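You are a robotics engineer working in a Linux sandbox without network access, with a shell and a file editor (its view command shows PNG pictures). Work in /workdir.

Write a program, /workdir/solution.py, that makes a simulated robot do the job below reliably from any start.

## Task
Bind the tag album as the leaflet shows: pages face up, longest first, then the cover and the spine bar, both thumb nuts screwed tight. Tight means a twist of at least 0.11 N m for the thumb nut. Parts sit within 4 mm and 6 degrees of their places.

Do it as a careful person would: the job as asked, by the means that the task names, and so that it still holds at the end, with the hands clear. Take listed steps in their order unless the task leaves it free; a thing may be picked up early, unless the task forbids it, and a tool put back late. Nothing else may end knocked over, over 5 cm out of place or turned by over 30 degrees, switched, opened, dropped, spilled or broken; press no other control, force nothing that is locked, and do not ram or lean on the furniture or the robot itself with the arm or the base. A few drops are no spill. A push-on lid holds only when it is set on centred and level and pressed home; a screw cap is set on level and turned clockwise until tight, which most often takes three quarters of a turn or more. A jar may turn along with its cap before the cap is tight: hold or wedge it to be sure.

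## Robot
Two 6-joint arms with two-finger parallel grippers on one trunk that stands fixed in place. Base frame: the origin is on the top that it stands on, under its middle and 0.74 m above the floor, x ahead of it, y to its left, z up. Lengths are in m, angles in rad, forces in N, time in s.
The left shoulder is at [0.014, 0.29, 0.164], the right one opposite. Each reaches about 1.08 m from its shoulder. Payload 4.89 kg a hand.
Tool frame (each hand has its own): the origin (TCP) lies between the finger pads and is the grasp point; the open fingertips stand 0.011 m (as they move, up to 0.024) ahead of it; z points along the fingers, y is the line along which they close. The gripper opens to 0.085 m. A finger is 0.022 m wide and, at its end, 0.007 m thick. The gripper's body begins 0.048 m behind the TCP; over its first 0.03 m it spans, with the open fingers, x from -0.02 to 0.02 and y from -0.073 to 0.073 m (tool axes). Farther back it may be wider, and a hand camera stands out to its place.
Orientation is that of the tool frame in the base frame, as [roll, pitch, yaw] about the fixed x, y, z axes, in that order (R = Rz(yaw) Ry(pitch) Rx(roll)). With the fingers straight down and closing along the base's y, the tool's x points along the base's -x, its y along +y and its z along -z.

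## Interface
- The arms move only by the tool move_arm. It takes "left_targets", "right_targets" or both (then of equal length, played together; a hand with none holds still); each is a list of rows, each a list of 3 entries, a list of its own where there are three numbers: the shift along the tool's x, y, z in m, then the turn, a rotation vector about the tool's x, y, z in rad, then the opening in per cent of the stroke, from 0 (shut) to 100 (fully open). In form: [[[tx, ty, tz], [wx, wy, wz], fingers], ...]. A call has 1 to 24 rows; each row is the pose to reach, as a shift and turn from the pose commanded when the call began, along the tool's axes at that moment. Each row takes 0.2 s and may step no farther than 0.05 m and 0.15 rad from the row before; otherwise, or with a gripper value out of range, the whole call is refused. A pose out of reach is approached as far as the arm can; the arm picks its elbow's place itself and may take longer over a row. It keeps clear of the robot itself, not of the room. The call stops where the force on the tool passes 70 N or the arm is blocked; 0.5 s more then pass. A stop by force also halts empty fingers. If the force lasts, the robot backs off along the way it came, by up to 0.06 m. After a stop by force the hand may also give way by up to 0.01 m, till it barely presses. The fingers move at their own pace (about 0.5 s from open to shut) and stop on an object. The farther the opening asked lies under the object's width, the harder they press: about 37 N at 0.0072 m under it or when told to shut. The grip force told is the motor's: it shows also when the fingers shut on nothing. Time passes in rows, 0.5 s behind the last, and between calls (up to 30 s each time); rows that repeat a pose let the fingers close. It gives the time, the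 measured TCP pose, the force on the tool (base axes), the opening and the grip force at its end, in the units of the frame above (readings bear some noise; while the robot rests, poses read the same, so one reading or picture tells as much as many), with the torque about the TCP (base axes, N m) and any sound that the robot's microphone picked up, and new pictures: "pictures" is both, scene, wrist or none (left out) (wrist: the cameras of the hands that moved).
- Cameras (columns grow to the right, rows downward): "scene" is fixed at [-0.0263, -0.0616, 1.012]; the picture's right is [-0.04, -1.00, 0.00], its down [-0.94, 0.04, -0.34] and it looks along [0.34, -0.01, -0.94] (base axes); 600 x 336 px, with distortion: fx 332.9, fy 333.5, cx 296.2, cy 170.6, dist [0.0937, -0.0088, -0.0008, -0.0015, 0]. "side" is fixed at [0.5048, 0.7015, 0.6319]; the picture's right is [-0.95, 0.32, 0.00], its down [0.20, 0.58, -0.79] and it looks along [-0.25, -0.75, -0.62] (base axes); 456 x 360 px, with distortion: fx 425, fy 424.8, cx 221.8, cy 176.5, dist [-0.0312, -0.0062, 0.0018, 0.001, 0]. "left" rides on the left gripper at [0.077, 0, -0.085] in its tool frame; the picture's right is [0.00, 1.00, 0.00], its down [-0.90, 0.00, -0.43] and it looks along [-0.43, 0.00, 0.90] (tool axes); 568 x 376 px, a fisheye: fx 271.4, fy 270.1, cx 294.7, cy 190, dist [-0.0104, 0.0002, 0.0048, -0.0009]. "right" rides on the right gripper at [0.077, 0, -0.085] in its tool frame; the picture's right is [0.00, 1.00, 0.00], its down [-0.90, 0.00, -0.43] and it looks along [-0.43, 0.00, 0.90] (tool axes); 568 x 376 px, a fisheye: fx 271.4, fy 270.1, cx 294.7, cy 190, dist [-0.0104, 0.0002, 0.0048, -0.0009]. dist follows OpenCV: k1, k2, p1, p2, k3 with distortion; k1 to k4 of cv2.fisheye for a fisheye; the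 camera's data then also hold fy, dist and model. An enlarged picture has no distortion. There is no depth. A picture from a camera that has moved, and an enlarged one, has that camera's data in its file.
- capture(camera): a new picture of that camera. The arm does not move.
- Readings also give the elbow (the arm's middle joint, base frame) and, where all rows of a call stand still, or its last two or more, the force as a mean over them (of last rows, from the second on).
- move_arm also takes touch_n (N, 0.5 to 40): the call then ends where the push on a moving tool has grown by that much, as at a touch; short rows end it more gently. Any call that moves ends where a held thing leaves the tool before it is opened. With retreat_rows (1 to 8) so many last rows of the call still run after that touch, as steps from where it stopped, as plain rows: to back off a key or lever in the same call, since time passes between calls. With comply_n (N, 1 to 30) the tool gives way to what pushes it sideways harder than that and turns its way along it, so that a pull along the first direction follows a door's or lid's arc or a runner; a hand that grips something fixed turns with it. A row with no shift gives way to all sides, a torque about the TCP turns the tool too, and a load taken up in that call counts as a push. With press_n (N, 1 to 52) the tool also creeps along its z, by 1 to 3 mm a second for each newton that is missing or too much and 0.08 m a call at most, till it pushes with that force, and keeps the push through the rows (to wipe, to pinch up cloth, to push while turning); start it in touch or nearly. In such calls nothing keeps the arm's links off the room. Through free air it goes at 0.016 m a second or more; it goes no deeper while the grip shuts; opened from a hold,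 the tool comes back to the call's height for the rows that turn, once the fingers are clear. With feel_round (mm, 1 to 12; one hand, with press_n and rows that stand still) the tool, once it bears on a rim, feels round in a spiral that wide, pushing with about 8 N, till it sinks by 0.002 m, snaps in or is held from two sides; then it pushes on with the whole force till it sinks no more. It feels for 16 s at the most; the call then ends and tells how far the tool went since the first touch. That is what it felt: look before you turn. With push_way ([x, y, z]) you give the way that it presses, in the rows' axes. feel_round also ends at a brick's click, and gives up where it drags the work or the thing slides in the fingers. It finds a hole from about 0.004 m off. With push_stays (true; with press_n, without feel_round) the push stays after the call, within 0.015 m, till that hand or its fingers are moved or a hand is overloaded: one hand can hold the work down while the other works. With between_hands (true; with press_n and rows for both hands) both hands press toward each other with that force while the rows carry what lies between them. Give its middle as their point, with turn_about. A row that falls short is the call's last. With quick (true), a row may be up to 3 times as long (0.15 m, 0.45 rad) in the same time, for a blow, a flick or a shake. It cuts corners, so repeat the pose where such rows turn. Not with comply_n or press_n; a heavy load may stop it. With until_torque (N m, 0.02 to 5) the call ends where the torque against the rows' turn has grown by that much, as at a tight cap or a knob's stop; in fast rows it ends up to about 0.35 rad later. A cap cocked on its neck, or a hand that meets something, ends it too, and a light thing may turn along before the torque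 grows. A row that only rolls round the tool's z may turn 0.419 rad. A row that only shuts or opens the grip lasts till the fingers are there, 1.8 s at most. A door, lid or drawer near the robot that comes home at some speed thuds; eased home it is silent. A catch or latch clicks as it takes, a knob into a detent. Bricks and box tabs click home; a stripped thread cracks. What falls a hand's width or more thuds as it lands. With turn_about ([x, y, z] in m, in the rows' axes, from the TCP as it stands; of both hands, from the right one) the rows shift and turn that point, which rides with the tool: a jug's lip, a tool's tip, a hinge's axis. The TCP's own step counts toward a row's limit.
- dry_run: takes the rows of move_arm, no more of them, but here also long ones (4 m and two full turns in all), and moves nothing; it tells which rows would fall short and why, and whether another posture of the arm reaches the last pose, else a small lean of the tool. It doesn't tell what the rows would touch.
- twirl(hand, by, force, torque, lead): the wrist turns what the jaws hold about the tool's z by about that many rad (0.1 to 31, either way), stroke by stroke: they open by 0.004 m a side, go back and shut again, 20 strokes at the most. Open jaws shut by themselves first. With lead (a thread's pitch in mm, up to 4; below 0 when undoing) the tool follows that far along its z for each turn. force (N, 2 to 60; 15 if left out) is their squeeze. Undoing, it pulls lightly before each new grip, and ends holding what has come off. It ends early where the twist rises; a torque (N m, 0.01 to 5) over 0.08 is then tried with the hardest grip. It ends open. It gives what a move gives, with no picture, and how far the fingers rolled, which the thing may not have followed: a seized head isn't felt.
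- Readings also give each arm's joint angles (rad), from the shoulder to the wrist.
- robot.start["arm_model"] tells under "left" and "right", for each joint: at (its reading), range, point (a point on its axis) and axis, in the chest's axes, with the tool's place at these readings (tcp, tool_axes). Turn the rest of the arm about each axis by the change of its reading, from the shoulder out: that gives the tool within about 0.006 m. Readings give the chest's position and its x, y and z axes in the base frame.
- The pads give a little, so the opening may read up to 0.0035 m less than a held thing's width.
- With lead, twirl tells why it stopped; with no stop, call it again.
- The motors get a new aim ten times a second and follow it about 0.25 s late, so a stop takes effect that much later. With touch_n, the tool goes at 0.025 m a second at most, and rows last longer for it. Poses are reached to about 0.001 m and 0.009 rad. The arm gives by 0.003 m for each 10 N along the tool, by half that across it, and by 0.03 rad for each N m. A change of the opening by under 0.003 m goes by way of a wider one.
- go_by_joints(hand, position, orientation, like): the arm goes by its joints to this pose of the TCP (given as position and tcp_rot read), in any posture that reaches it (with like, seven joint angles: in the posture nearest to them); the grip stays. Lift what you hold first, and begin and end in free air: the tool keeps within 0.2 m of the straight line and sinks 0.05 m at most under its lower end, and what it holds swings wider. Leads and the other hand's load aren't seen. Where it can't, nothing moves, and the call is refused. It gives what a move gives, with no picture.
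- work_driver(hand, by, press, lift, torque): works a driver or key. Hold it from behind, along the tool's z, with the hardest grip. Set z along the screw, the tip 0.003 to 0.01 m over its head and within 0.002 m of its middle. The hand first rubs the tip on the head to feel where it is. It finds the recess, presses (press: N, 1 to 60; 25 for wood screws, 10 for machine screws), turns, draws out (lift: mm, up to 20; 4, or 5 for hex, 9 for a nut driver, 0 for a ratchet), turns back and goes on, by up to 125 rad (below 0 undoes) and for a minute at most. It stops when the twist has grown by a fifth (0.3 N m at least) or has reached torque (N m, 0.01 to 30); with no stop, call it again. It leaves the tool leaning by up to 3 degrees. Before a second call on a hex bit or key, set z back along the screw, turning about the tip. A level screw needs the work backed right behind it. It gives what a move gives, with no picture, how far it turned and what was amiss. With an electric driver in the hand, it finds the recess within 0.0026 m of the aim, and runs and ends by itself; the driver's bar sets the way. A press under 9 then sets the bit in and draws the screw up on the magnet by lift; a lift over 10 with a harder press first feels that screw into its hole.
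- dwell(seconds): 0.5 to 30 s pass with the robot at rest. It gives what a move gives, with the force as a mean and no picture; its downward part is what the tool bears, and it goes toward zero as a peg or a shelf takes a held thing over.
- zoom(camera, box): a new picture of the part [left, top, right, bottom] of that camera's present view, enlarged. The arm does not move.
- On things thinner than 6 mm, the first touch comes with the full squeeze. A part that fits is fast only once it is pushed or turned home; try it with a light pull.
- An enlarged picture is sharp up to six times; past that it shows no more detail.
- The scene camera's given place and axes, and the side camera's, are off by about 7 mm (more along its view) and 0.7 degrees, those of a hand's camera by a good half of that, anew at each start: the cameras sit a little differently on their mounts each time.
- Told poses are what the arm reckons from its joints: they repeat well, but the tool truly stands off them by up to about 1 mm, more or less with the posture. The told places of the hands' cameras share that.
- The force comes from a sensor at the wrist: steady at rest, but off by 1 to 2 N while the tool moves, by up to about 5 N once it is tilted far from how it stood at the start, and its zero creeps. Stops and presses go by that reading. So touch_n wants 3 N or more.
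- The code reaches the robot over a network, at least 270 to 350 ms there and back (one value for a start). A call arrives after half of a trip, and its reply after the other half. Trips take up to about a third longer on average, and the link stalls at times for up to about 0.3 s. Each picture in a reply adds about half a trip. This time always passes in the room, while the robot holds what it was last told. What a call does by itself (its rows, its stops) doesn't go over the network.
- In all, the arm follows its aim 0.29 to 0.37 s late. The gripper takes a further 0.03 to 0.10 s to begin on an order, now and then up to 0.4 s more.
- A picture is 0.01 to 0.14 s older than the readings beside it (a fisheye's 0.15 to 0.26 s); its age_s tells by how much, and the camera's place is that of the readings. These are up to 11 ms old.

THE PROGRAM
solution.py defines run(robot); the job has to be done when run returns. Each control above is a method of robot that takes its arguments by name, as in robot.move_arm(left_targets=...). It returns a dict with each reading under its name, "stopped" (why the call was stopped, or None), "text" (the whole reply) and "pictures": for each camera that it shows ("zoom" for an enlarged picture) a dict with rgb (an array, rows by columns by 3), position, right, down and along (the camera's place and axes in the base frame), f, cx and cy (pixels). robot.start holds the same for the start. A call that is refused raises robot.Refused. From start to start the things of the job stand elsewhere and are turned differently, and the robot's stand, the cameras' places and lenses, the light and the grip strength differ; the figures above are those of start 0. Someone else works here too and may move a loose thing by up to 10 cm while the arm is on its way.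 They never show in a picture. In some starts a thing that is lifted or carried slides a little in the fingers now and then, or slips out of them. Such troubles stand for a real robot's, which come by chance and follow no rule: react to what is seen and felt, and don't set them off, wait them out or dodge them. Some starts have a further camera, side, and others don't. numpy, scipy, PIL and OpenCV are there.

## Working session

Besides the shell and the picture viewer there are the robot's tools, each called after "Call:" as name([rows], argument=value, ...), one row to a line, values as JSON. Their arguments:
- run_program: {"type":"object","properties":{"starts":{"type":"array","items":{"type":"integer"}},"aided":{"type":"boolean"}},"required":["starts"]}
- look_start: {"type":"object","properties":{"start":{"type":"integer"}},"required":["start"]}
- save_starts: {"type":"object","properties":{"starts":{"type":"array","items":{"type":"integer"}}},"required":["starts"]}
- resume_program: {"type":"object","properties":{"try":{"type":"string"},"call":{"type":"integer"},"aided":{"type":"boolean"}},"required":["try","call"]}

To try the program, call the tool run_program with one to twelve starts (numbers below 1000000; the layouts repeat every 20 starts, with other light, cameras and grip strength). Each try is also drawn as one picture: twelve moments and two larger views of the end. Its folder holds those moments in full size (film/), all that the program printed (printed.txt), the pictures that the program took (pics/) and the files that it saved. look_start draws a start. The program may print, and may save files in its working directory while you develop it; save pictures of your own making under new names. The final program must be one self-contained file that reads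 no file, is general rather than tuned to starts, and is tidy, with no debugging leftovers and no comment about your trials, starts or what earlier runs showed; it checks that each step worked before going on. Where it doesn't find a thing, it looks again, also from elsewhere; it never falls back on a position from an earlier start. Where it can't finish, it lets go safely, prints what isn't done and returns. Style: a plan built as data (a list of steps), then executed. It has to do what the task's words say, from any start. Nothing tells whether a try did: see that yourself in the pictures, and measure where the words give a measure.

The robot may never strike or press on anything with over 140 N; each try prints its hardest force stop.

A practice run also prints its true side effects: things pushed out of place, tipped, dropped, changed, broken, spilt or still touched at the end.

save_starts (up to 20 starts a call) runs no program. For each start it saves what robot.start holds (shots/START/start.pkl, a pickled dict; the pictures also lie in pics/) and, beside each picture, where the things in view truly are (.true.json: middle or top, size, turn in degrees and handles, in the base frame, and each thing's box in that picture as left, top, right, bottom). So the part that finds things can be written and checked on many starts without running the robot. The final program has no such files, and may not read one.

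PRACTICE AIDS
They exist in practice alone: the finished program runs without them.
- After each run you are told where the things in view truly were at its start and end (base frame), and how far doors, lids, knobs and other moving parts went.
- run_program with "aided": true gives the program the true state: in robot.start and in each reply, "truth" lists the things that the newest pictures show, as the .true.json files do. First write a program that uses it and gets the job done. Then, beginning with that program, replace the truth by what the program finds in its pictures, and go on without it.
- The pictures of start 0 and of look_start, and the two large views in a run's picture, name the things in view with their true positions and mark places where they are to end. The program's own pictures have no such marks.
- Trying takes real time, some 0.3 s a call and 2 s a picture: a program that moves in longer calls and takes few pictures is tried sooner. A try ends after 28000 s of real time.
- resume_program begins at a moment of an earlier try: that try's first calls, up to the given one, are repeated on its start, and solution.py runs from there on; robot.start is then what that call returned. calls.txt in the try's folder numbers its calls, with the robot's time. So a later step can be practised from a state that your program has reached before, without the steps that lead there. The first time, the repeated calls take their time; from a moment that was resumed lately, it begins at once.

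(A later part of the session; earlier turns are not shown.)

```bash
cd /workdir && ls && cat build.sh && wc -l dev/p*.py && awk 'length>120 {print FILENAME": "FNR}' dev/p*.py && cat dev/p4_bench.py
```

```text
build.sh
dev
keep
pics
runs
shots
solution.py
start0
truth.txt
#!/bin/bash
# build.sh [extra files]: joins the parts into solution.py
cd /workdir; cat dev/p1_geometry.py dev/p2a_fit.py dev/p2b_parts.py dev/p3_hand.py dev/p4_bench.py dev/p5_job.py "$@" > solution.py
python3 -c "import solution" && wc -l solution.py
  228 dev/p1_geometry.py
  108 dev/p2a_fit.py
  259 dev/p2b_parts.py
  228 dev/p3_hand.py
  338 dev/p4_bench.py
  499 dev/p5_job.py
 1660 total
dev/p4_bench.py: 78


# ---------------------------------------------------------------- looking, gripping and carrying

SWEEPS = [[(0.32, y, 0.20) for y in (-0.20, -0.03, 0.14, 0.31)],      # where the TCP stands for a search
          [(0.28, y, 0.23) for y in (0.36, 0.22, 0.08, -0.06)] + [(0.40, y, 0.22) for y in (0.05, -0.12, -0.30)]]
MID_BENCH = np.array([0.36, 0.03, 0.02])
GLANCES = (0, 0.4, -0.4, 0.8, -0.8)     # how the hand is turned for another look at a thing
LEAST_LEAN, MOST_LEAN = -0.43, 0.70     # beyond these the camera or the wrist comes too near the bench
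CARRY_FLOOR = 0.032                     # a load passes over the loose parts at this height
PLAY = 0.010                            # by how much the open fingers stand wider than a part

# The foot of the robot's mast, and the near rim of the board in the axes of the back.
MAST = np.concatenate([[[x, y, 0.1] for x in np.linspace(-0.1, 0.08, 23) for y in np.linspace(-0.032, 0.032, 9)],
                       circle(0.055, 0.045, sides=48), circle(0.025, 0.14), circle(0.02, 0.2)])
BOARD_RIM = np.array([[x, y, -0.006] for x in np.arange(-0.47, 0.33, 0.005) for y in (0.130, 0.122, 0.114)])


def struck(pose, opening, points, margin=0.0):
    """Which points the hand would meet, or miss by less than the margin, on its way along the fingers to this pose."""
    half = opening / 2
    boxes = [(-0.012, 0.012, half - MM, half + 0.009, tip_depth(opening) - 0.004),      # fingers
             (-0.020, 0.020, half, half + 0.030, -0.015),                               # knuckles
             (-0.040, 0.040, 0, 0.073, -0.045),                                         # body
             (0.040, 0.110, 0, 0.035, -0.055)]                                          # camera
    x, y, z = pose.inverse().at(points).T
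    return np.any([(x > x0 - margin) & (x < x1 + margin) & (abs(y) >= y0) & (abs(y) < y1 + margin) & (z < end + margin)
                   for x0, x1, y0, y1, end in boxes], axis=0)


class Bench:
    """What is known of the things on the bench, and the means to look at them and to move them."""

    def __init__(self, robot):
        readings = dict(robot.start)
        self.hand, self.other = (Hand(robot, name, readings) for name in ("right", "left"))
        self.back = None
        self.plates = []          # in the order in which they are bound
        self.stacked = 0
        self.nuts = []            # loose ones, where they were last seen
        self.capped = set()       # the posts that bear a nut
        self.far_limit = 0.56     # the leaflet and a shelf stand behind the parts
        self.load = self.held = None
        self.doubts = 0           # looks that showed nothing
        self.tried = []           # the grasps since a part was last put down

    # room

    def fixtures(self):
        """Points on what stands tall."""
        slope = [[self.far_limit + z / 2, y, z] for y in np.arange(-0.5, 0.5, 0.02) for z in np.arange(0, 0.2, 0.02)]
        return np.concatenate([slope, MAST])

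    def obstacles(self, but):
        """Points on all that the hand should keep off."""
        points = [self.fixtures()]
        if self.back:
            points += [self.back.at(BOARD_RIM), self.back.at(face_points(LIP - BACK_LENGTH, LIP, 0))]
            points += [self.back.at(circle(NUT_RADIUS if y in self.capped else 0.003, z, y, 12))
                       for y in POSTS for z in np.arange(0, POST_HEIGHT + 0.006, 0.004)]
        points += [plate.supports for plate in self.plates]
        points += [thing.pose.at(thing.bulk) for thing in self.plates + self.nuts if thing is not but]
        return np.concatenate(points)

    def choose(self, options, opening, but=None):
        """Of (cost, poses) options, the poses of the cheapest that is clear and in reach, or None."""
        hand, obstacles, fixtures = self.hand, self.obstacles(but), self.fixtures()
        options = [(cost + 10 * struck(poses[-1], opening, obstacles).any(), poses) for cost, poses in options
                   if hand.suits(poses[-1]) and not struck(poses[-1], opening, fixtures).any()]
        for _, poses in sorted(options, key=lambda option: option[0])[:120]:
            path = hand.route(poses[0]) + poses[1:]
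            hits = np.array([struck(pose, opening, fixtures) for pose in path])
            if not np.any(hits & ~hits[0]) and hand.reaches(path):
                return poses
        return None

    def choose_grasp(self, options, opening, thing):
        """Chooses among poses that begin with an approach and a grasp; shuns tight grasps and those like failed ones."""
        obstacles = self.obstacles(but=thing)

        def drawback(grasp):
            tightness = sum(struck(grasp, opening, obstacles, margin).any() for margin in (0.002, 0.004))
            near = [tried.R.T @ grasp.R for tried in self.tried
                    if np.linalg.norm(tried.at([0, 0, 0.02]) - grasp.at([0, 0, 0.02])) < 0.012]
            return 2.5 * tightness + 2 * sum(1 + (axes[0, 0] > 0.95) for axes in near if abs(axes[1, 1]) > 0.95)

        return self.choose([(cost + drawback(poses[1]), poses) for cost, poses in options], opening, thing)

    def out_of_reach(self, point, what):
        self.hand.misses.append(point)
        return Trouble(f"{what} is out of the {self.hand.name} hand's reach")

    def roll_cost(self, pose):
        """Grows with the wrist's roll between this pose and the one over the album."""
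        return 0.05 * abs(self.hand.roll(pose) - self.hand.roll(self.over_album()))

    def over_album(self, spin=0.0):
        spot = self.back @ level([0, 0, 0], spin)
        return Pose(spot.at([-0.055, 0, 0]), fingers_down(spot.heading)).at_height(TRANSIT)

    def change_hands(self):
        self.hand.park()
        self.hand, self.other = self.other, self.hand
        self.hand.stand_by()
        if self.hand.back_height:
            self.back = self.back.at_height(self.hand.back_height)
            self.view_album()

    def use_hand_at(self, point, goal=None):
        """Changes hands if the other one is better placed to work there, and then at the goal."""
        def strain(hand):
            return hand.strain(point) + (0 if goal is None else 0.3 * hand.strain(goal))

        if strain(self.other) < strain(self.hand) - 0.015:
            self.change_hands()

    # looking

    @property
    def glance(self):
        return GLANCES[self.doubts % len(GLANCES)]

    def view_of(self, points, margin, heading, z=TRANSIT):
        """Goes over these points, with the camera as near that heading as may be, and looks."""
        middle = np.mean(points, axis=0)
        options = []
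        for aside in (0, 0.05, 0.1):
            for spin in np.arange(-5, 7) * np.pi / 6:
                side = heading + self.glance + spin
                pose = Pose(middle - aside * way(side), fingers_down(side)).at_height(z)
                options.append((abs(spin) + 30 * aside, [pose]))
        poses = self.choose(options, STROKE)
        if not poses:
            raise self.out_of_reach(middle, f"a view of {middle.round(2)}")
        self.hand.opening = STROKE
        self.hand.travel(poses[0])
        return self.hand.look(points, margin)

    def view_round(self, point):
        return self.view_of([point], 0.14, np.pi / 2, z=0.17)

    def sweep(self, stations):
        """Views that together cover the bench."""
        for x, y, z in stations:
            station = Pose(np.array([x, y, z]), fingers_down(np.pi / 2))
            poses = self.choose([(shift, [station.shifted([shift, 0, 0])]) for shift in (0, 0.04, 0.08)], STROKE)
            if poses:
                self.hand.opening = STROKE
                self.hand.travel(poses[0])
                yield self.hand.look([[x - 0.29, y - 0.1, 0.01], [x + 0.22, y + 0.16, 0.01]], 0)

    def search(self, point):
        """Ever more views: first round a point, then of the whole bench, then from other places."""
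        yield self.view_round(point)
        for stations in SWEEPS:
            yield from self.sweep(stations)

    def view_album(self):
        """Looks at the spine end and follows the posts, for the back has some play in its brackets."""
        self.hand.opening = max(self.hand.opening, 0.065)
        self.hand.travel(self.over_album(self.glance))
        view = self.hand.look(self.back.at([[0, 0, POST_HEIGHT], [-0.085, 0, THICKNESS * self.stacked]]), 0.035)
        self.follow_posts(view)
        return view

    def follow_posts(self, view):
        """Fits the back to the tips of its bare posts; tells whether they show."""
        bare = [y for y in POSTS if y not in self.capped]
        if not bare:
            return False
        guesses = [self.back @ level([x * MM, y * MM, 0], 0) for x in (-1.5, 0, 1.5) for y in (-1.5, 0, 1.5)]
        slack = (0.005, 0.005, 0.0001, 0.001, 0.001, 0.03 if len(bare) > 1 else 0.001)
        match = best_fit(post_edges(bare, 0.007), [view], guesses, 0.8 * MM, slack, tries=9)
        if match.support > 0.6:
            self.back = level(match.pose.p, match.pose.heading)
        return match.support > 0.6

    def locate_album(self):
        """Makes sure of the album's place; if it has been shifted, finds it by its uppermost sheet."""
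        known, view = self.back, self.view_album()
        if self.follow_posts(view):
            return
        top = self.plates[min(self.stacked, len(self.plates) - 1) - 1] if self.stacked else None
        for view in chain([view], self.search(known.p)):
            pose = find_plate(top, view, [top.pose]) if top else find_back([view])
            if pose and pose.tilt < 0.1:
                self.back = level(pose.p, pose.heading).at_height(known.p[2])
                if self.follow_posts(self.view_album()) or top:
                    for index, plate in enumerate(self.plates[:self.stacked]):
                        plate.pose = self.seat(index)
                    return
                self.back = known

    def seat(self, index):
        return self.back @ level((index + 1) * THICKNESS * UP, 0)

    def close_look(self, plate):
        """The plate's pose as seen from over the place where it should be, or None."""
        if np.linalg.norm((plate.pose.p - self.back.p)[:2]) < 0.005:
            view, seat = self.view_album(), self.seat(self.stacked)
            return find_plate(plate, view, [plate.pose] + [seat.shifted(z * UP) for z in (0, 0.003, 0.006)])
        middle, heading = plate.pose.at(plate.centre), plate.pose.heading
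        self.use_hand_at(middle)
        if plate.kind == "bar":
            heading = min(heading, heading + np.pi, key=lambda side: self.roll_cost(Pose(middle, fingers_down(side))))
        return find_plate(plate, self.view_of(plate.pose.at(plate.corners()), 0.025, heading), [plate.pose])

    def locate_plate(self, plate):
        """Measures a plate from close by, after a search if it is not where it was."""
        for _ in range(3):
            expected = plate.pose.at(plate.centre)
            pose = self.close_look(plate)
            if pose and np.linalg.norm((pose.at(plate.centre) - expected)[:2]) < 0.04:
                plate.pose = pose
                return
            if not pose:
                self.doubts += 1
                pose = next(filter(None, (find_plate(plate, view) for view in self.search(expected))), None)
            if not pose:
                break
            plate.pose = pose
        raise Trouble(f"{plate} is not to be found")

    def loose_spots(self, view):
        """Where the view seems to show nuts that are not on a post."""
        on_posts = [self.back.at([0, y, POST_HEIGHT]) for y in self.capped]
        return [spot for spot in nut_spots(view, on_posts) if spot[0] < self.far_limit + 0.03]

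    def note_nuts(self, spots):
        """Lists the places of loose nuts, those that were seen most often first."""
        groups = sorted(clusters(spots, np.array, 0.025), key=len, reverse=True)
        self.nuts = [Nut(level(np.median(group, axis=0), 0)) for group in groups]

    def nut_places(self):
        """Places to look for a nut: where one was seen, round that, and then all over the bench."""
        while self.nuts:
            last = self.nuts.pop(0).pose.p
            yield last
            yield from self.loose_spots(self.view_round(last))
        for stations in SWEEPS:
            self.note_nuts([spot for view in self.sweep(stations) for spot in self.loose_spots(view)])
            while self.nuts:
                yield self.nuts.pop(0).pose.p

    def locate_nut(self, goal):
        """Finds a loose nut and puts it first in the list; gives the view that shows it."""
        for place in self.nut_places():
            self.use_hand_at(place, goal)
            spots = self.loose_spots(self.view_of([place], 0.06, self.back.heading))
            for spot in sorted(spots, key=lambda spot: np.linalg.norm(spot - place))[:3]:
                view = self.hand.look([spot], 0.018)
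                pose = find_nut(view, spot)
                if pose:
                    self.nuts = [Nut(pose)] + [nut for nut in self.nuts if np.linalg.norm(nut.pose.p - pose.p) > 0.02]
                    return view
        self.doubts += 1
        raise Trouble("no loose nut is to be found")

    # handling

    def grip(self, thing, grasp, width, leeway=0.0):
        """Feels its way down to the grasp, shuts the fingers and checks that they hold about that width."""
        hand = self.hand
        self.tried.append(grasp)
        hand.opening = width + PLAY
        hand.move(grasp.backed_off(0.02), step=0.015)
        if hand.line(grasp, step=0.004, touch_n=4):
            if (grasp.inverse() @ hand.pose).p[2] < -5.5 * MM:
                raise Trouble("something is in the fingers' way")
            hand.line(hand.aim.backed_off(tip_depth(width) - tip_depth(width + PLAY) + 0.5 * MM))
        hand.set_fingers(width - leeway - 0.0065)
        if abs(hand.width - width) > leeway + 0.0035:
            raise Trouble("the fingers have not caught the part")
        hand.holding = min(hand.width, width - leeway)
        self.load, self.held = thing, hand.pose.inverse() @ thing.pose

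    def let_go(self):
        hand = self.hand
        if hand.holding:
            self.tried = []
        self.load.pose = hand.pose @ self.held
        self.load, hand.holding = None, 0.0
        hand.set_fingers(min(hand.width + PLAY, STROKE))

    def carry(self, *stations):
        """Takes the load through these places, low over the bench and higher only near the album."""
        hand = self.hand
        tips = [[x, y * (hand.width / 2 + 0.008), tip_depth(hand.width)] for x in (-0.011, 0.011) for y in (-1, 1)]
        bulk = np.concatenate([self.held.at(self.load.bulk), tips])
        top = self.back.p[2] + POST_HEIGHT + (0.012 if self.capped else 0.005)

        def at_safe_height(pose):
            points = pose.at(bulk)
            off = abs(self.back.inverse().at(points) - BACK_CORNERS.mean(axis=0))[:, :2]
            gap = np.linalg.norm(np.maximum(off - [BACK_LENGTH / 2, WIDTH / 2], 0), axis=1).min()
            return pose.shifted((np.interp(gap, [0.025, 0.065], [top, CARRY_FLOOR]) - points[:, 2].min()) * UP)

        lifted = hand.aim.backed_off(0.015)
        path = [lifted.at_height(max(lifted.p[2], at_safe_height(lifted).p[2]))]
        hand.move(path[0], step=0.015)
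        for station in stations:
            path += [at_safe_height(pose) for pose in hand.arc(path[-1], station.at_height(path[-1].p[2]), 0.025)]
        rows = [pose for one, other in zip(path, path[1:]) for pose in between(one, other, 0.03)]
        hand.arrived(path[-1], hand.play(rows + rows[-1:]))

    def set_down(self, options, opening):
        """Carries the load to the best of these tool poses, lowers it there until it touches and lets go."""
        poses = self.choose([(cost, [tool.at_height(TRANSIT), tool]) for cost, tool in options], opening, self.load)
        if not poses:
            raise Trouble("there is no place in reach to put the part down")
        self.carry(poses[-1])
        self.hand.line(poses[-1].shifted(-0.012 * UP), step=0.004, touch_n=3)
        self.let_go()
        self.hand.move(self.hand.aim.backed_off(0.03))

    def put_plate_back(self):
        """Lays the plate in hand on the ribs that it came from."""
        plate = self.load
        face = self.held @ TURNED_OVER if self.held.R[2, 2] > 0 else self.held
        tools = [plate.home @ spin @ face.inverse() for spin in (ORIGIN, level([2 * plate.centre[0], 0, 0], np.pi))]
        tools = [pose for tool in tools for pose in (tool, Pose(tool.p, fingers_down(tool.heading)))]
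        self.set_down([(rank, tool) for rank, tool in enumerate(tools) if tool.tilt > np.pi - 0.45], WIDTH + PLAY)

    def stand_nut_up(self):
        """Sets the nut in hand down in the open, in reach of both hands and as upright as a lean of the hand allows."""
        axis = self.held.R[:, 2]
        lean = np.clip(np.arctan2(axis[0], -axis[2]), LEAST_LEAN, MOST_LEAN)
        obstacles, options = self.obstacles(but=self.load), []
        for plate, shift in product(self.plates[:-1], (-0.09, 0, 0.09)):
            spot = plate.home.at(plate.centre + [shift, 0, -0.004])
            room = np.linalg.norm((obstacles - spot)[:, :2], axis=1).min()
            strain = self.hand.strain(spot) + self.other.strain(spot)
            cost = 200 * max(0.05 - room, 0) + 30 * strain + 10 * abs(spot[0] - MID_BENCH[0])
            for heading in plate.home.heading + np.arange(4) * np.pi / 2:
                axes = fingers_down(heading, lean)
                tool = Pose(spot - axes @ self.held.p, axes)
                options.append((cost + np.linalg.norm(spot - self.load.pose.p) + self.roll_cost(tool), tool))
        self.set_down(options, 2 * NUT_RADIUS + PLAY)
```

```bash
cd /workdir && cat dev/p5_job.py
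```

```text
# ---------------------------------------------------------------- the job

PAGES = 6
HOVER = 0.004               # a part waits this far over the posts
SEATED = 0.0025             # and is home when it lies no farther over its seat
TIP_OVERHANG = 0.0065       # how far the fingertips reach below a plate
NUT_GRIP = 0.0205           # from the TCP to the middle of a nut in the fingers
NUT_OPENING = 2 * NUT_RADIUS + PLAY
PITCH = 0.001
TIGHT, SNUG = 0.12, 0.16    # the least twist that is accepted, and the one that is aimed at
NUDGES = MM * np.array([[0, 0, 0], [-0.7, 0, 0], [0.8, 0, 0], [0, 0.9, 0], [0, -0.9, 0], [-1.6, 0, 0], [1.6, 0, 0]])
AROUND = [1.3 * MM * way(heading) for heading in np.arange(6) * np.pi / 3] + [np.zeros(3)]
STEEP, TURNING_ROWS = 1.4, 16       # a plate that is turned over is stood on the board at this angle
RIB_HEIGHT = 0.009


class Job(Bench):
    """The steps of the plan. Each begins by looking at how things are, so that it can be tried again."""

    # getting ready

    def make_room(self):
        for hand in (self.other, self.hand):
            hand.rise(0.33)
            hand.move(Pose(np.array([min(hand.aim.p[0], 0.56), hand.aim.p[1], 0.38]), hand.aim.R))
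        self.other.park()
        self.hand.stand_by()

    def calibrate(self, name):
        """Finds how a hand's camera truly sits, by looking at one label from all round."""
        if self.hand.name != name:
            self.change_hands()
        hand = self.hand
        plates = next(filter(None, (labelled_plates(view) for view in self.search(MID_BENCH))), None)
        if not plates:
            raise Trouble("no label is to be found")
        plates.sort(key=lambda plate: 10 * hand.strain(plate.pose.p) + np.linalg.norm(plate.pose.p - MID_BENCH))
        plate = plates[self.doubts % len(plates)]
        label, edges = rectangle(*LABELS[plate.kind], 0.45 * MM), plate.edges[plate.edges[:, 0, 0] < -0.012]
        middle = plate.pose.at(label.mean(axis=0))
        plane = hand.plane(Pose(middle, fingers_down(0)))
        views, poses = [], []
        for roll, height, lean in ((0.9, 0.13, 0), (0.9, 0.075, 0), (0.9, 0.08, 0.4), (2.5, 0.075, 0),
                                   (4.1, 0.075, 0), (4.1, 0.08, 0.4)):
            station = Pose(middle + height * UP, fingers_down(plane + roll, lean))
            if self.choose([(0, [station])], STROKE):
                hand.travel(station)
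                view = hand.look(plate.pose.at(label), 0.03)
                guesses = [pose for pose in rectangle_poses(view, label) if pose.R[:, 0] @ plate.pose.R[:, 0] > 0.9]
                match = best_fit(edges, [view], guesses, 2 * MM, FREE)
                if match.support > 0.7:
                    views.append(view)
                    poses.append(match.pose)
        error, misfit = camera_error(views, poses, label) if len(views) >= 5 else (None, np.inf)
        if misfit > 0.5 * MM:
            self.doubts += 1
            raise Trouble("the views of the label do not agree")
        hand.camera_error = error

    def survey(self):
        """Finds all the parts and sorts the pages by their length."""
        views, seen = [], []
        bar = Plate("bar", 0.0197, lip=0.00985)
        for stations in SWEEPS:
            for view in self.sweep(stations):
                views.append(view)
                seen += labelled_plates(view)
                bar.pose = bar.pose or find_plate(bar, view)
            plates = distinct_plates(seen)
            pages = sorted((plate for plate in plates if plate.kind == "page"), key=lambda page: -page.length)
            covers = [plate for plate in plates if plate.kind == "cover"]
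            self.back = find_back(views)
            if len(pages) == PAGES and len(covers) == 1 and bar.pose and self.back:
                break
        else:
            raise Trouble("not all parts are to be found")
        self.plates = pages + covers + [bar]
        for plate in self.plates:
            plate.home = level(plate.pose.p, plate.pose.heading)
        self.far_limit = max(plate.pose.at(plate.corners())[:, 0].max() for plate in self.plates) + 0.04
        spots = [spot for view in views for spot in self.loose_spots(view)]
        self.note_nuts([spot for spot in spots if not any(plate.covers(spot) for plate in self.plates)])

    def measure_back(self):
        view = self.view_of(self.back.at(BACK_CORNERS), 0.015, self.back.heading)
        close = self.hand.look([self.back.at(POST_HEIGHT * UP)], 0.035)
        match = fit(BACK_EDGES, [view, close], self.back, 2 * MM, FLAT)
        if match.support < 0.5:
            self.doubts += 1
            self.back = find_back(list(self.sweep(SWEEPS[0]))) or self.back
            raise Trouble("the back is not where it seemed to be")
        self.back = level(match.pose.p, match.pose.heading)
        self.hand.back_height = self.back.p[2]
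        self.view_album()

    # pages, cover and bar

    def height_on_posts(self, plate):
        """How far over its seat a plate hangs face up on both posts; None if it does not."""
        holes = (self.back.inverse() @ plate.pose).at([[0, y, 0] for y in POSTS])
        gaps = np.abs(holes[:, 0]), np.abs(np.sort(holes[:, 1]) - POSTS)
        right_way = plate.kind == "bar" or plate.pose.R[:, 0] @ self.back.R[:, 0] > 0.8
        below_tips = holes[:, 2].max() - THICKNESS < POST_HEIGHT - MM
        if np.max(gaps) < 2 * MM and plate.pose.tilt < 0.5 and right_way and below_tips:
            return float(holes[:, 2].max() - (self.stacked + 1) * THICKNESS)
        return None

    @staticmethod
    def section(plate, shift=0.0):
        x = plate.centre[0] + shift
        return plate.pose.at([[x, y, z] for y in (-WIDTH / 2, WIDTH / 2) for z in (0, -THICKNESS)])

    def plate_grasps(self, plate):
        """Ways to take a plate across its width, as (cost, poses)."""
        pitch = np.arcsin(plate.pose.R[2, 0])
        shifts = (0,) if plate.kind == "bar" else (0, 0.015, -0.015, 0.03, -0.03)
        options = []
        for end, share, shift in product((1, -1), (1, 0) if abs(pitch) > 0.1 else (1,), shifts):
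            lean = np.clip(share * end * pitch, LEAST_LEAN, MOST_LEAN)
            axes = fingers_down(heading_of(end * plate.pose.R[:, 0]), lean)
            section = self.section(plate, shift) @ axes
            middle = (section.min(axis=0) + section.max(axis=0)) / 2
            middle[2] = section[:, 2].max() + TIP_OVERHANG - tip_depth(np.ptp(section[:, 1]))
            grasp = Pose(axes @ middle, axes)
            backward = end < 0 and plate.kind != "bar"
            cost = 10 * abs(shift) + (1 - share) * abs(pitch) + backward + self.roll_cost(grasp)
            options.append((cost, [grasp.backed_off(0.04), grasp]))
        return options

    def pick_plate(self, plate, options):
        """Grips a plate in the best of these ways, and gives the poses that are to follow."""
        poses = self.choose_grasp(options, WIDTH + PLAY, plate)
        if not poses:
            raise self.out_of_reach(plate.pose.at(plate.centre), plate)
        approach, grasp, *onward = poses
        width = float(np.ptp(self.section(plate) @ grasp.R[:, 1]))
        self.hand.opening = width + PLAY
        self.hand.travel(approach)
        self.grip(plate, grasp, width)
        if plate.kind == "bar" and self.held.R[0, 0] < 0:
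            self.held = self.held @ TURNED_ROUND
        return onward

    def route_to_posts(self, plate):
        """A plate that lies past either end of the album is lined up with it before it passes over it."""
        x = (self.back.inverse() @ plate.pose).p[0]
        past_an_end = x - plate.length > 0.02 or x + BACK_LENGTH < -0.02
        places = [[x, 0, 0], [0, 0, 0]] if past_an_end else [[0, 0, 0]]
        return [self.back @ level(place, 0) @ self.held.inverse() for place in places]

    def measure_in_hand(self, plate):
        guess = self.hand.pose @ self.held
        view = self.hand.look(guess.at(plate.corners()), 0.010)
        guesses = [guess.shifted(-z * UP) for z in (0, 0.004)]
        pose = find_plate(plate, view, guesses)
        if plate.kind == "bar":       # its rounded rim misleads, and its holes are what counts
            guesses = [guess @ level(MM * np.array(shift), 0) for shift in product((-3, 0, 3), (-1, 1), (-4, -2, 0, 2))]
            guesses += [Pose(pose.p, guess.R)] if pose else []
            match = best_fit(BAR_HOLES, [view], guesses, 2 * MM, GRIPPED, tries=len(guesses))
            pose = match.pose if match.support > 0.7 else None
        if not pose:
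            raise Trouble(f"{plate} does not show in the fingers")
        self.held = self.hand.pose.inverse() @ pose

    def thread_plate(self, plate):
        """Lowers the plate's holes over the posts and lets it go."""
        hand = self.hand
        for nudge in NUDGES:
            self.measure_in_hand(plate)
            over = self.back @ level(nudge + (POST_HEIGHT + THICKNESS + HOVER) * UP, 0) @ self.held.inverse()
            if over.tilt < np.pi - 0.3:
                raise Trouble(f"{plate} sits askew in the fingers")
            hand.move(over, step=0.005, rest=1)
            drop = POST_HEIGHT + HOVER - self.stacked * THICKNESS - 0.002
            hand.line(over.shifted(-drop * UP), step=0.004, touch_n=5)
            if over.p[2] - hand.pose.p[2] > HOVER + (0.002 if plate.kind == "bar" else 0.004):
                self.let_go()
                hand.rise()
                return
            hand.move(over, rest=1)
        raise Trouble(f"{plate} does not go over the posts")

    def turning_path(self, plate, end):
        """The poses that take a plate by one end, swing it past the upright and lay it over on its ribs."""
        along, arm = way(heading_of(end * plate.pose.R[:, 0])), plate.length - 0.013
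        start = plate.pose.at(plate.centre) + (plate.length / 2 - arm) * along

        def tool(pivot, lean):
            return Pose(pivot, fingers_down(heading_of(-along), lean)).backed_off(tip_depth(WIDTH) - 0.006)

        finish = plate.home.at(plate.centre) + (plate.length / 2 - 0.023) * along
        raising, laying = [], []
        for share in np.linspace(1, 0, TURNING_ROWS):     # the free end is dragged a little, never pushed
            behind = arm * (1 - np.cos(share * STEEP)) + 0.03 * share ** 3
            height = max(arm * np.sin(share * STEEP) - RIB_HEIGHT - THICKNESS / 2, 0.003)
            laying.append((finish - behind * along + height * UP, share * (np.pi - STEEP - 0.4)))
        for share in np.linspace(0, 1, TURNING_ROWS):
            angle = share * (np.pi - STEEP)
            height = 0.012 + arm * np.sin(min(angle, np.pi / 2))
            raising.append((start + share * (laying[0][0] - start) * [1, 1, 0] + height * UP, angle - 0.4))
        return [tool(start, -0.4).backed_off(0.04), tool(start, -0.4)] + [tool(*row) for row in raising + laying]

    def turn_over(self, plate):
        """Turns a plate like the page of a book: its free end rests on the board while it pivots in the fingers."""
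        hand, obstacles = self.hand, self.obstacles(but=plate)
        paths = [self.turning_path(plate, end) for end in (1, -1)]
        path = self.pick_plate(plate, [(sum(struck(pose, WIDTH + PLAY, obstacles).any() for pose in path), path)
                                       for path in paths])
        raising, laying = path[:TURNING_ROWS], path[TURNING_ROWS:]
        hand.arrived(raising[-1], hand.play(raising + raising[-1:]))
        hand.line(laying[0].shifted(-0.006 * UP), step=0.003, touch_n=3)
        offset = np.clip(hand.pose.p[2] - laying[0].p[2], -0.006, 0.012) * UP
        hand.play([pose.shifted(share * offset) for pose, share in zip(laying, np.linspace(1, 0, TURNING_ROWS))])
        self.let_go()
        hand.rise()
        plate.pose = plate.home

    def bring(self, plate):
        """Takes a plate to the posts, or first to its ribs if it is face down or lies badly in the fingers."""
        if self.stacked and all(hand.strain(plate.home.at(plate.centre)) >= 1 for hand in (self.hand, self.other)):
            previous = self.plates[self.stacked - 1]      # neither hand can work there, and these ribs are free
            plate.home = previous.home @ level(previous.centre - plate.centre, 0)
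        off = (plate.home.inverse() @ plate.pose).at(plate.centre) - plate.centre
        in_line = abs(plate.pose.R[:, 0] @ plate.home.R[:, 0]) > 0.98
        if plate.pose.tilt > np.pi - 0.1 and in_line and np.linalg.norm(off) < 0.015:
            self.turn_over(plate)
            return
        self.pick_plate(plate, self.plate_grasps(plate))
        if self.held.tilt < np.pi - 0.2:
            self.put_plate_back()
        else:
            self.carry(*self.route_to_posts(plate))
            self.thread_plate(plate)

    def settle(self, plate, alone):
        """Frees a plate that hangs on the posts: squares it up with the pile, or grips it alone and shakes it down."""
        hand, x = self.hand, max(plate.centre[0], -0.016)
        tips = plate.pose.at([x, 0, -THICKNESS]) if alone else self.seat(self.stacked).at([x, 0, -2 * THICKNESS])
        grasp = Pose(tips + tip_depth(WIDTH) * UP, fingers_down(self.back.heading))
        hand.opening = WIDTH + PLAY
        hand.travel(grasp.at_height(TRANSIT))
        hand.line(grasp, step=0.004, touch_n=4)
        hand.set_fingers(WIDTH - 0.0065)
        if alone:
            hand.play([hand.aim.shifted(nudge) for nudge in AROUND], press_n=3)
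        hand.set_fingers(WIDTH + PLAY)
        hand.rise()

    def feel_top(self, x):
        """The height at which the fingertips meet the album at this place on its middle line."""
        hand = self.hand
        hand.opening = 0.006
        press = Pose(self.seat(self.stacked).at([x, 0, tip_depth(0)]), fingers_down(self.back.heading))
        hand.travel(press.at_height(TRANSIT))
        hand.line(press.shifted(-2 * THICKNESS * UP), step=0.003, touch_n=5)
        height = hand.pose.p[2]
        hand.rise()
        return height

    def seated(self, plate, height):
        """The bar is too small to show a gap beneath it, so its step over the cover is felt."""
        if plate.kind == "bar":
            return abs(self.feel_top(0) - self.feel_top(-0.025) - THICKNESS) < 1.3 * MM
        return height < SEATED

    def stack(self, index):
        plate = self.plates[index]
        for round_number in range(8):
            self.locate_plate(plate)
            height = self.height_on_posts(plate)
            if height is None:
                self.bring(plate)
            elif self.seated(plate, height):
                self.stacked = index + 1
                return
            else:
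                self.settle(plate, alone=round_number % 3 == 2)
        raise Trouble(f"{plate} does not come to lie on its seat")

    # nuts

    def nut_on(self, post):
        """The pose of a nut that sits on this post, as seen from where the hand is, or None."""
        view = self.hand.look([self.back.at([0, post, POST_HEIGHT + 0.002])], 0.02)
        guesses = [self.back @ level([0, post, z], 0) for z in np.arange(0.039, 0.046, 0.002)]
        pose = fit_nut([view], guesses, 1.5 * MM)
        return pose if pose and pose.tilt < 0.2 and np.linalg.norm((pose.p - guesses[0].p)[:2]) < 0.003 else None

    def check_post(self, post):
        """The pose of the nut on a post, or None; a nut that should be there is looked for from several sides."""
        for _ in range(3 if post in self.capped else 1):
            self.view_album()
            nut = self.nut_on(post)
            if nut:
                self.capped.add(post)
                return nut
            self.doubts += post in self.capped
        self.capped.discard(post)
        return None

    def nut_grasps(self, nut):
        """Ways to take a nut across its sides, the cheaper the more upright it can then be set down.

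        One that lies with no room at its sides is taken slantwise or by its ends, to bring it into the open.
        """
        upright = nut.pose.tilt < 0.1
        axis = UP if upright else nut.pose.R[:, 2]
        ground = nut.pose.at(nut.bulk)[:, 2].min()
        options = []
        for heading in (self.back.heading if upright else heading_of(axis)) + np.arange(24) * np.pi / 12:
            matching = np.clip(-np.arctan2(axis @ way(heading), axis[2]), LEAST_LEAN, MOST_LEAN)
            slantwise = abs(np.cross(UP, way(heading)) @ axis) > 0.15
            leans = {round(lean, 2) for lean in (matching, LEAST_LEAN, 0, 0.35, MOST_LEAN)}
            for lean, shift in product(leans, (0, 0.005, -0.005) if upright or slantwise else (0,)):
                axes = fingers_down(heading, lean)
                grasp = Pose(nut.pose.p, axes) @ level([shift, 0, -NUT_GRIP], 0)
                lowest = grasp.at([[x, 0, tip_depth(2 * NUT_RADIUS)] for x in (-0.011, 0.011)])[:, 2].min()
                grasp = grasp.shifted(max(ground + 0.0015 - lowest, 0) * UP)
                askew = np.arctan2(axes[:, 0] @ axis, -axes[:, 2] @ axis)
                left_over = abs(askew - np.clip(askew, LEAST_LEAN, MOST_LEAN))
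                cost = 5 + abs(axes[:, 1] @ axis) if slantwise else 3 * left_over + (abs(askew) > 0.1)
                cost += 0.5 * abs(lean) + 60 * abs(shift) + self.roll_cost(grasp)
                options.append((cost, [grasp.backed_off(0.04), grasp]))
        return options

    def pick_nut(self, goal):
        """Finds a nut, checks its pose from the hand's way in as well, and grips it."""
        views = [self.locate_nut(goal)]
        hand, nut = self.hand, self.nuts[0]
        for _ in range(3):
            poses = self.choose_grasp(self.nut_grasps(nut), NUT_OPENING, nut)
            if not poses:
                raise self.out_of_reach(nut.pose.p, "the nut")
            hand.opening = 0.04
            hand.travel(poses[0])
            views = [views[-1], hand.look([nut.pose.p], 0.018)]
            before, pose = nut.pose, fit_nut(views, [nut.pose], 2 * MM)
            if pose and pose.R[:, 2] @ before.R[:, 2] > 0.99:
                nut.pose = pose
                hand.set_fingers(NUT_OPENING)
                leeway = 0.0 if pose.tilt < 0.1 else 2 * NUT_RADIUS - NUT_HEIGHT
                self.grip(nut, poses[-1].shifted(pose.p - before.p), 2 * NUT_RADIUS, leeway)
                return
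            pose = pose or find_nut(views[-1], before.p)
            if not pose:
                self.doubts += 1
                raise Trouble("the nut is no longer where it was")
            nut.pose = pose
        raise Trouble("the views of the nut do not agree")

    def thread_nut(self, post):
        """Measures the nut in the fingers, lowers it until the post's tip is in its hole and lets it go."""
        hand, tip = self.hand, self.back.at([0, post, POST_HEIGHT])
        mouth, axes = np.array([0, 0, -NUT_HEIGHT / 2]), fingers_down(self.back.heading)
        over = Pose(tip + HOVER * UP - axes @ self.held.at(mouth), axes)
        if not self.choose([(0, [over])], NUT_OPENING, but=self.load):
            raise self.out_of_reach(tip, "the post")
        self.carry(over)
        guess = hand.pose @ self.held
        view = hand.look([guess.p], 0.016)
        pose = fit_nut([view], [guess.shifted(z * MM * UP) for z in (0, -3, -6)], 2 * MM) or find_nut(view, guess.p)
        if not pose:
            raise Trouble("the nut does not show in the fingers")
        self.held = hand.pose.inverse() @ pose
        if pose.tilt > 0.25:
            raise Trouble("the nut sits askew in the fingers")
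        axes = swing(pose.R[:, 2], UP) @ hand.pose.R if pose.tilt > 0.05 else hand.aim.R
        over = Pose(tip + HOVER * UP - axes @ self.held.at(mouth), axes)
        hand.move(over, step=0.005, rest=1)
        hand.line(over.shifted(-(HOVER + 0.007) * UP), step=0.002, touch_n=4)
        if over.p[2] - hand.pose.p[2] < HOVER + 1.5 * MM:
            self.feel_for_hole(over.at_height(hand.pose.p[2]))
        self.let_go()
        hand.rise(TRANSIT + 0.005)

    def feel_for_hole(self, first):
        """Tries places round the first touch until the nut sinks. It is barely lifted, as it may have caught."""
        hand = self.hand
        for nudge in AROUND:
            raised = first.shifted(nudge + 1.2 * MM * UP)
            hand.play([hand.aim.at_height(raised.p[2]), raised])
            hand.line(raised.shifted(-0.006 * UP), step=0.002, touch_n=4)
            if hand.pose.p[2] < first.p[2] - 1.5 * MM:
                return

    def set_nut_on(self, post):
        """Sets a loose nut on a post, unless one is there."""
        for _ in range(6):
            if self.check_post(post):
                return
            self.pick_nut(self.back.at([0, post, 0]))
            if self.held.tilt < np.pi - 0.15:
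                self.stand_nut_up()
            else:
                self.thread_nut(post)
                self.capped.add(post)
                if self.check_post(post):
                    self.nuts.pop(0)
                    return
        raise Trouble("the nut does not come to sit on its post")

    def fasten(self, post):
        """Puts a nut on a post, spins it down on the bar and turns it tight."""
        self.set_nut_on(post)
        self.use_hand_at(self.back.at([0, post, 0]))
        hand, seat = self.hand, self.seat(self.stacked - 1).p[2] + NUT_HEIGHT / 2
        for _ in range(8):
            nut = self.nut_on(post) or self.check_post(post)
            if not nut:
                raise Trouble("the nut is not on its post")
            hand.opening = NUT_OPENING
            grasp = Pose(nut.p + NUT_GRIP * UP, fingers_down(self.back.heading))
            if hand.pose.p[2] > grasp.p[2] + 0.01:
                hand.travel(grasp.at_height(TRANSIT + 0.005))
                hand.arrived(grasp, hand.line(grasp, step=0.004, touch_n=5))
            else:
                hand.play(hand.arc(hand.aim, grasp, 0.005))
            if nut.p[2] < seat + 1.5 * MM and hand.wrench(SNUG) > TIGHT:
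                hand.rise(TRANSIT + 0.005)
                return
            hand.twirl(min(2 * np.pi * max(nut.p[2] - seat, 0) / PITCH + 8, 22), SNUG - 0.01, PITCH)
        raise Trouble("the nut does not get tight")

    # the end, and after trouble

    def withdraw(self):
        self.hand.stand_by()

    def free_hand(self):
        """Puts down what the hand holds, notes where a lost part fell, and goes up."""
        hand = self.hand
        try:
            if hand.holding and isinstance(self.load, Nut):
                self.stand_nut_up()
            elif hand.holding:
                self.put_plate_back()
        except Trouble as trouble:
            print(f"the part could not be put back: {trouble}")
            if hand.holding:
                hand.line(hand.aim.at_height(0.015), step=0.004, touch_n=3)
        if self.load:
            lost = self.load
            self.let_go()
            lost.pose = lost.pose.at_height(min(lost.pose.p[2], 0.02))
        elif hand.pose.p[2] < TRANSIT - 2 * MM:
            hand.set_fingers(min(hand.width + PLAY, STROKE))
            hand.line(hand.aim.backed_off(0.03))
        if hand.pose.p[2] < TRANSIT - 2 * MM:
            hand.line(hand.aim.at_height(TRANSIT))

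    def recover(self):
        self.free_hand()
        if self.hand.back_height:
            self.locate_album()


ATTEMPTS = 10
PLAN = [
    ("make room for one hand to work", Job.make_room, ()),
    ("calibrate the right hand's camera", Job.calibrate, ("right",)),
    ("find the parts", Job.survey, ()),
    ("measure the back with the right hand", Job.measure_back, ()),
    ("calibrate the left hand's camera", Job.calibrate, ("left",)),
    ("measure the back with the left hand", Job.measure_back, ()),
    *[(f"put page {index + 1} on the posts", Job.stack, (index,)) for index in range(PAGES)],
    ("put the cover on", Job.stack, (PAGES,)),
    ("put the spine bar on", Job.stack, (PAGES + 1,)),
    ("screw the first nut tight", Job.fasten, (POSTS[0],)),
    ("screw the second nut tight", Job.fasten, (POSTS[1],)),
    ("check the first nut again", Job.fasten, (POSTS[0],)),
    ("take the hand away", Job.withdraw, ()),
]


def carry_out(job, title, step, arguments):
    """Tries one step until it works; tells whether it did."""
    job.doubts = 0
    for attempt in range(ATTEMPTS):
        try:
            if attempt:
                job.recover()
            step(job, *arguments)
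            print(f"done: {title}")
            return True
        except (Trouble, cv2.error, np.linalg.LinAlgError) as trouble:
            print(f"trouble ({title}): {trouble}")
    return False


def run(robot):
    job = Job(robot)
    for number, (title, step, arguments) in enumerate(PLAN):
        if not carry_out(job, title, step, arguments):
            print("NOT DONE: " + "; ".join(title for title, _, _ in PLAN[number:]))
            if carry_out(job, "let go", Job.free_hand, ()):
                carry_out(job, *PLAN[-1])
            return
```

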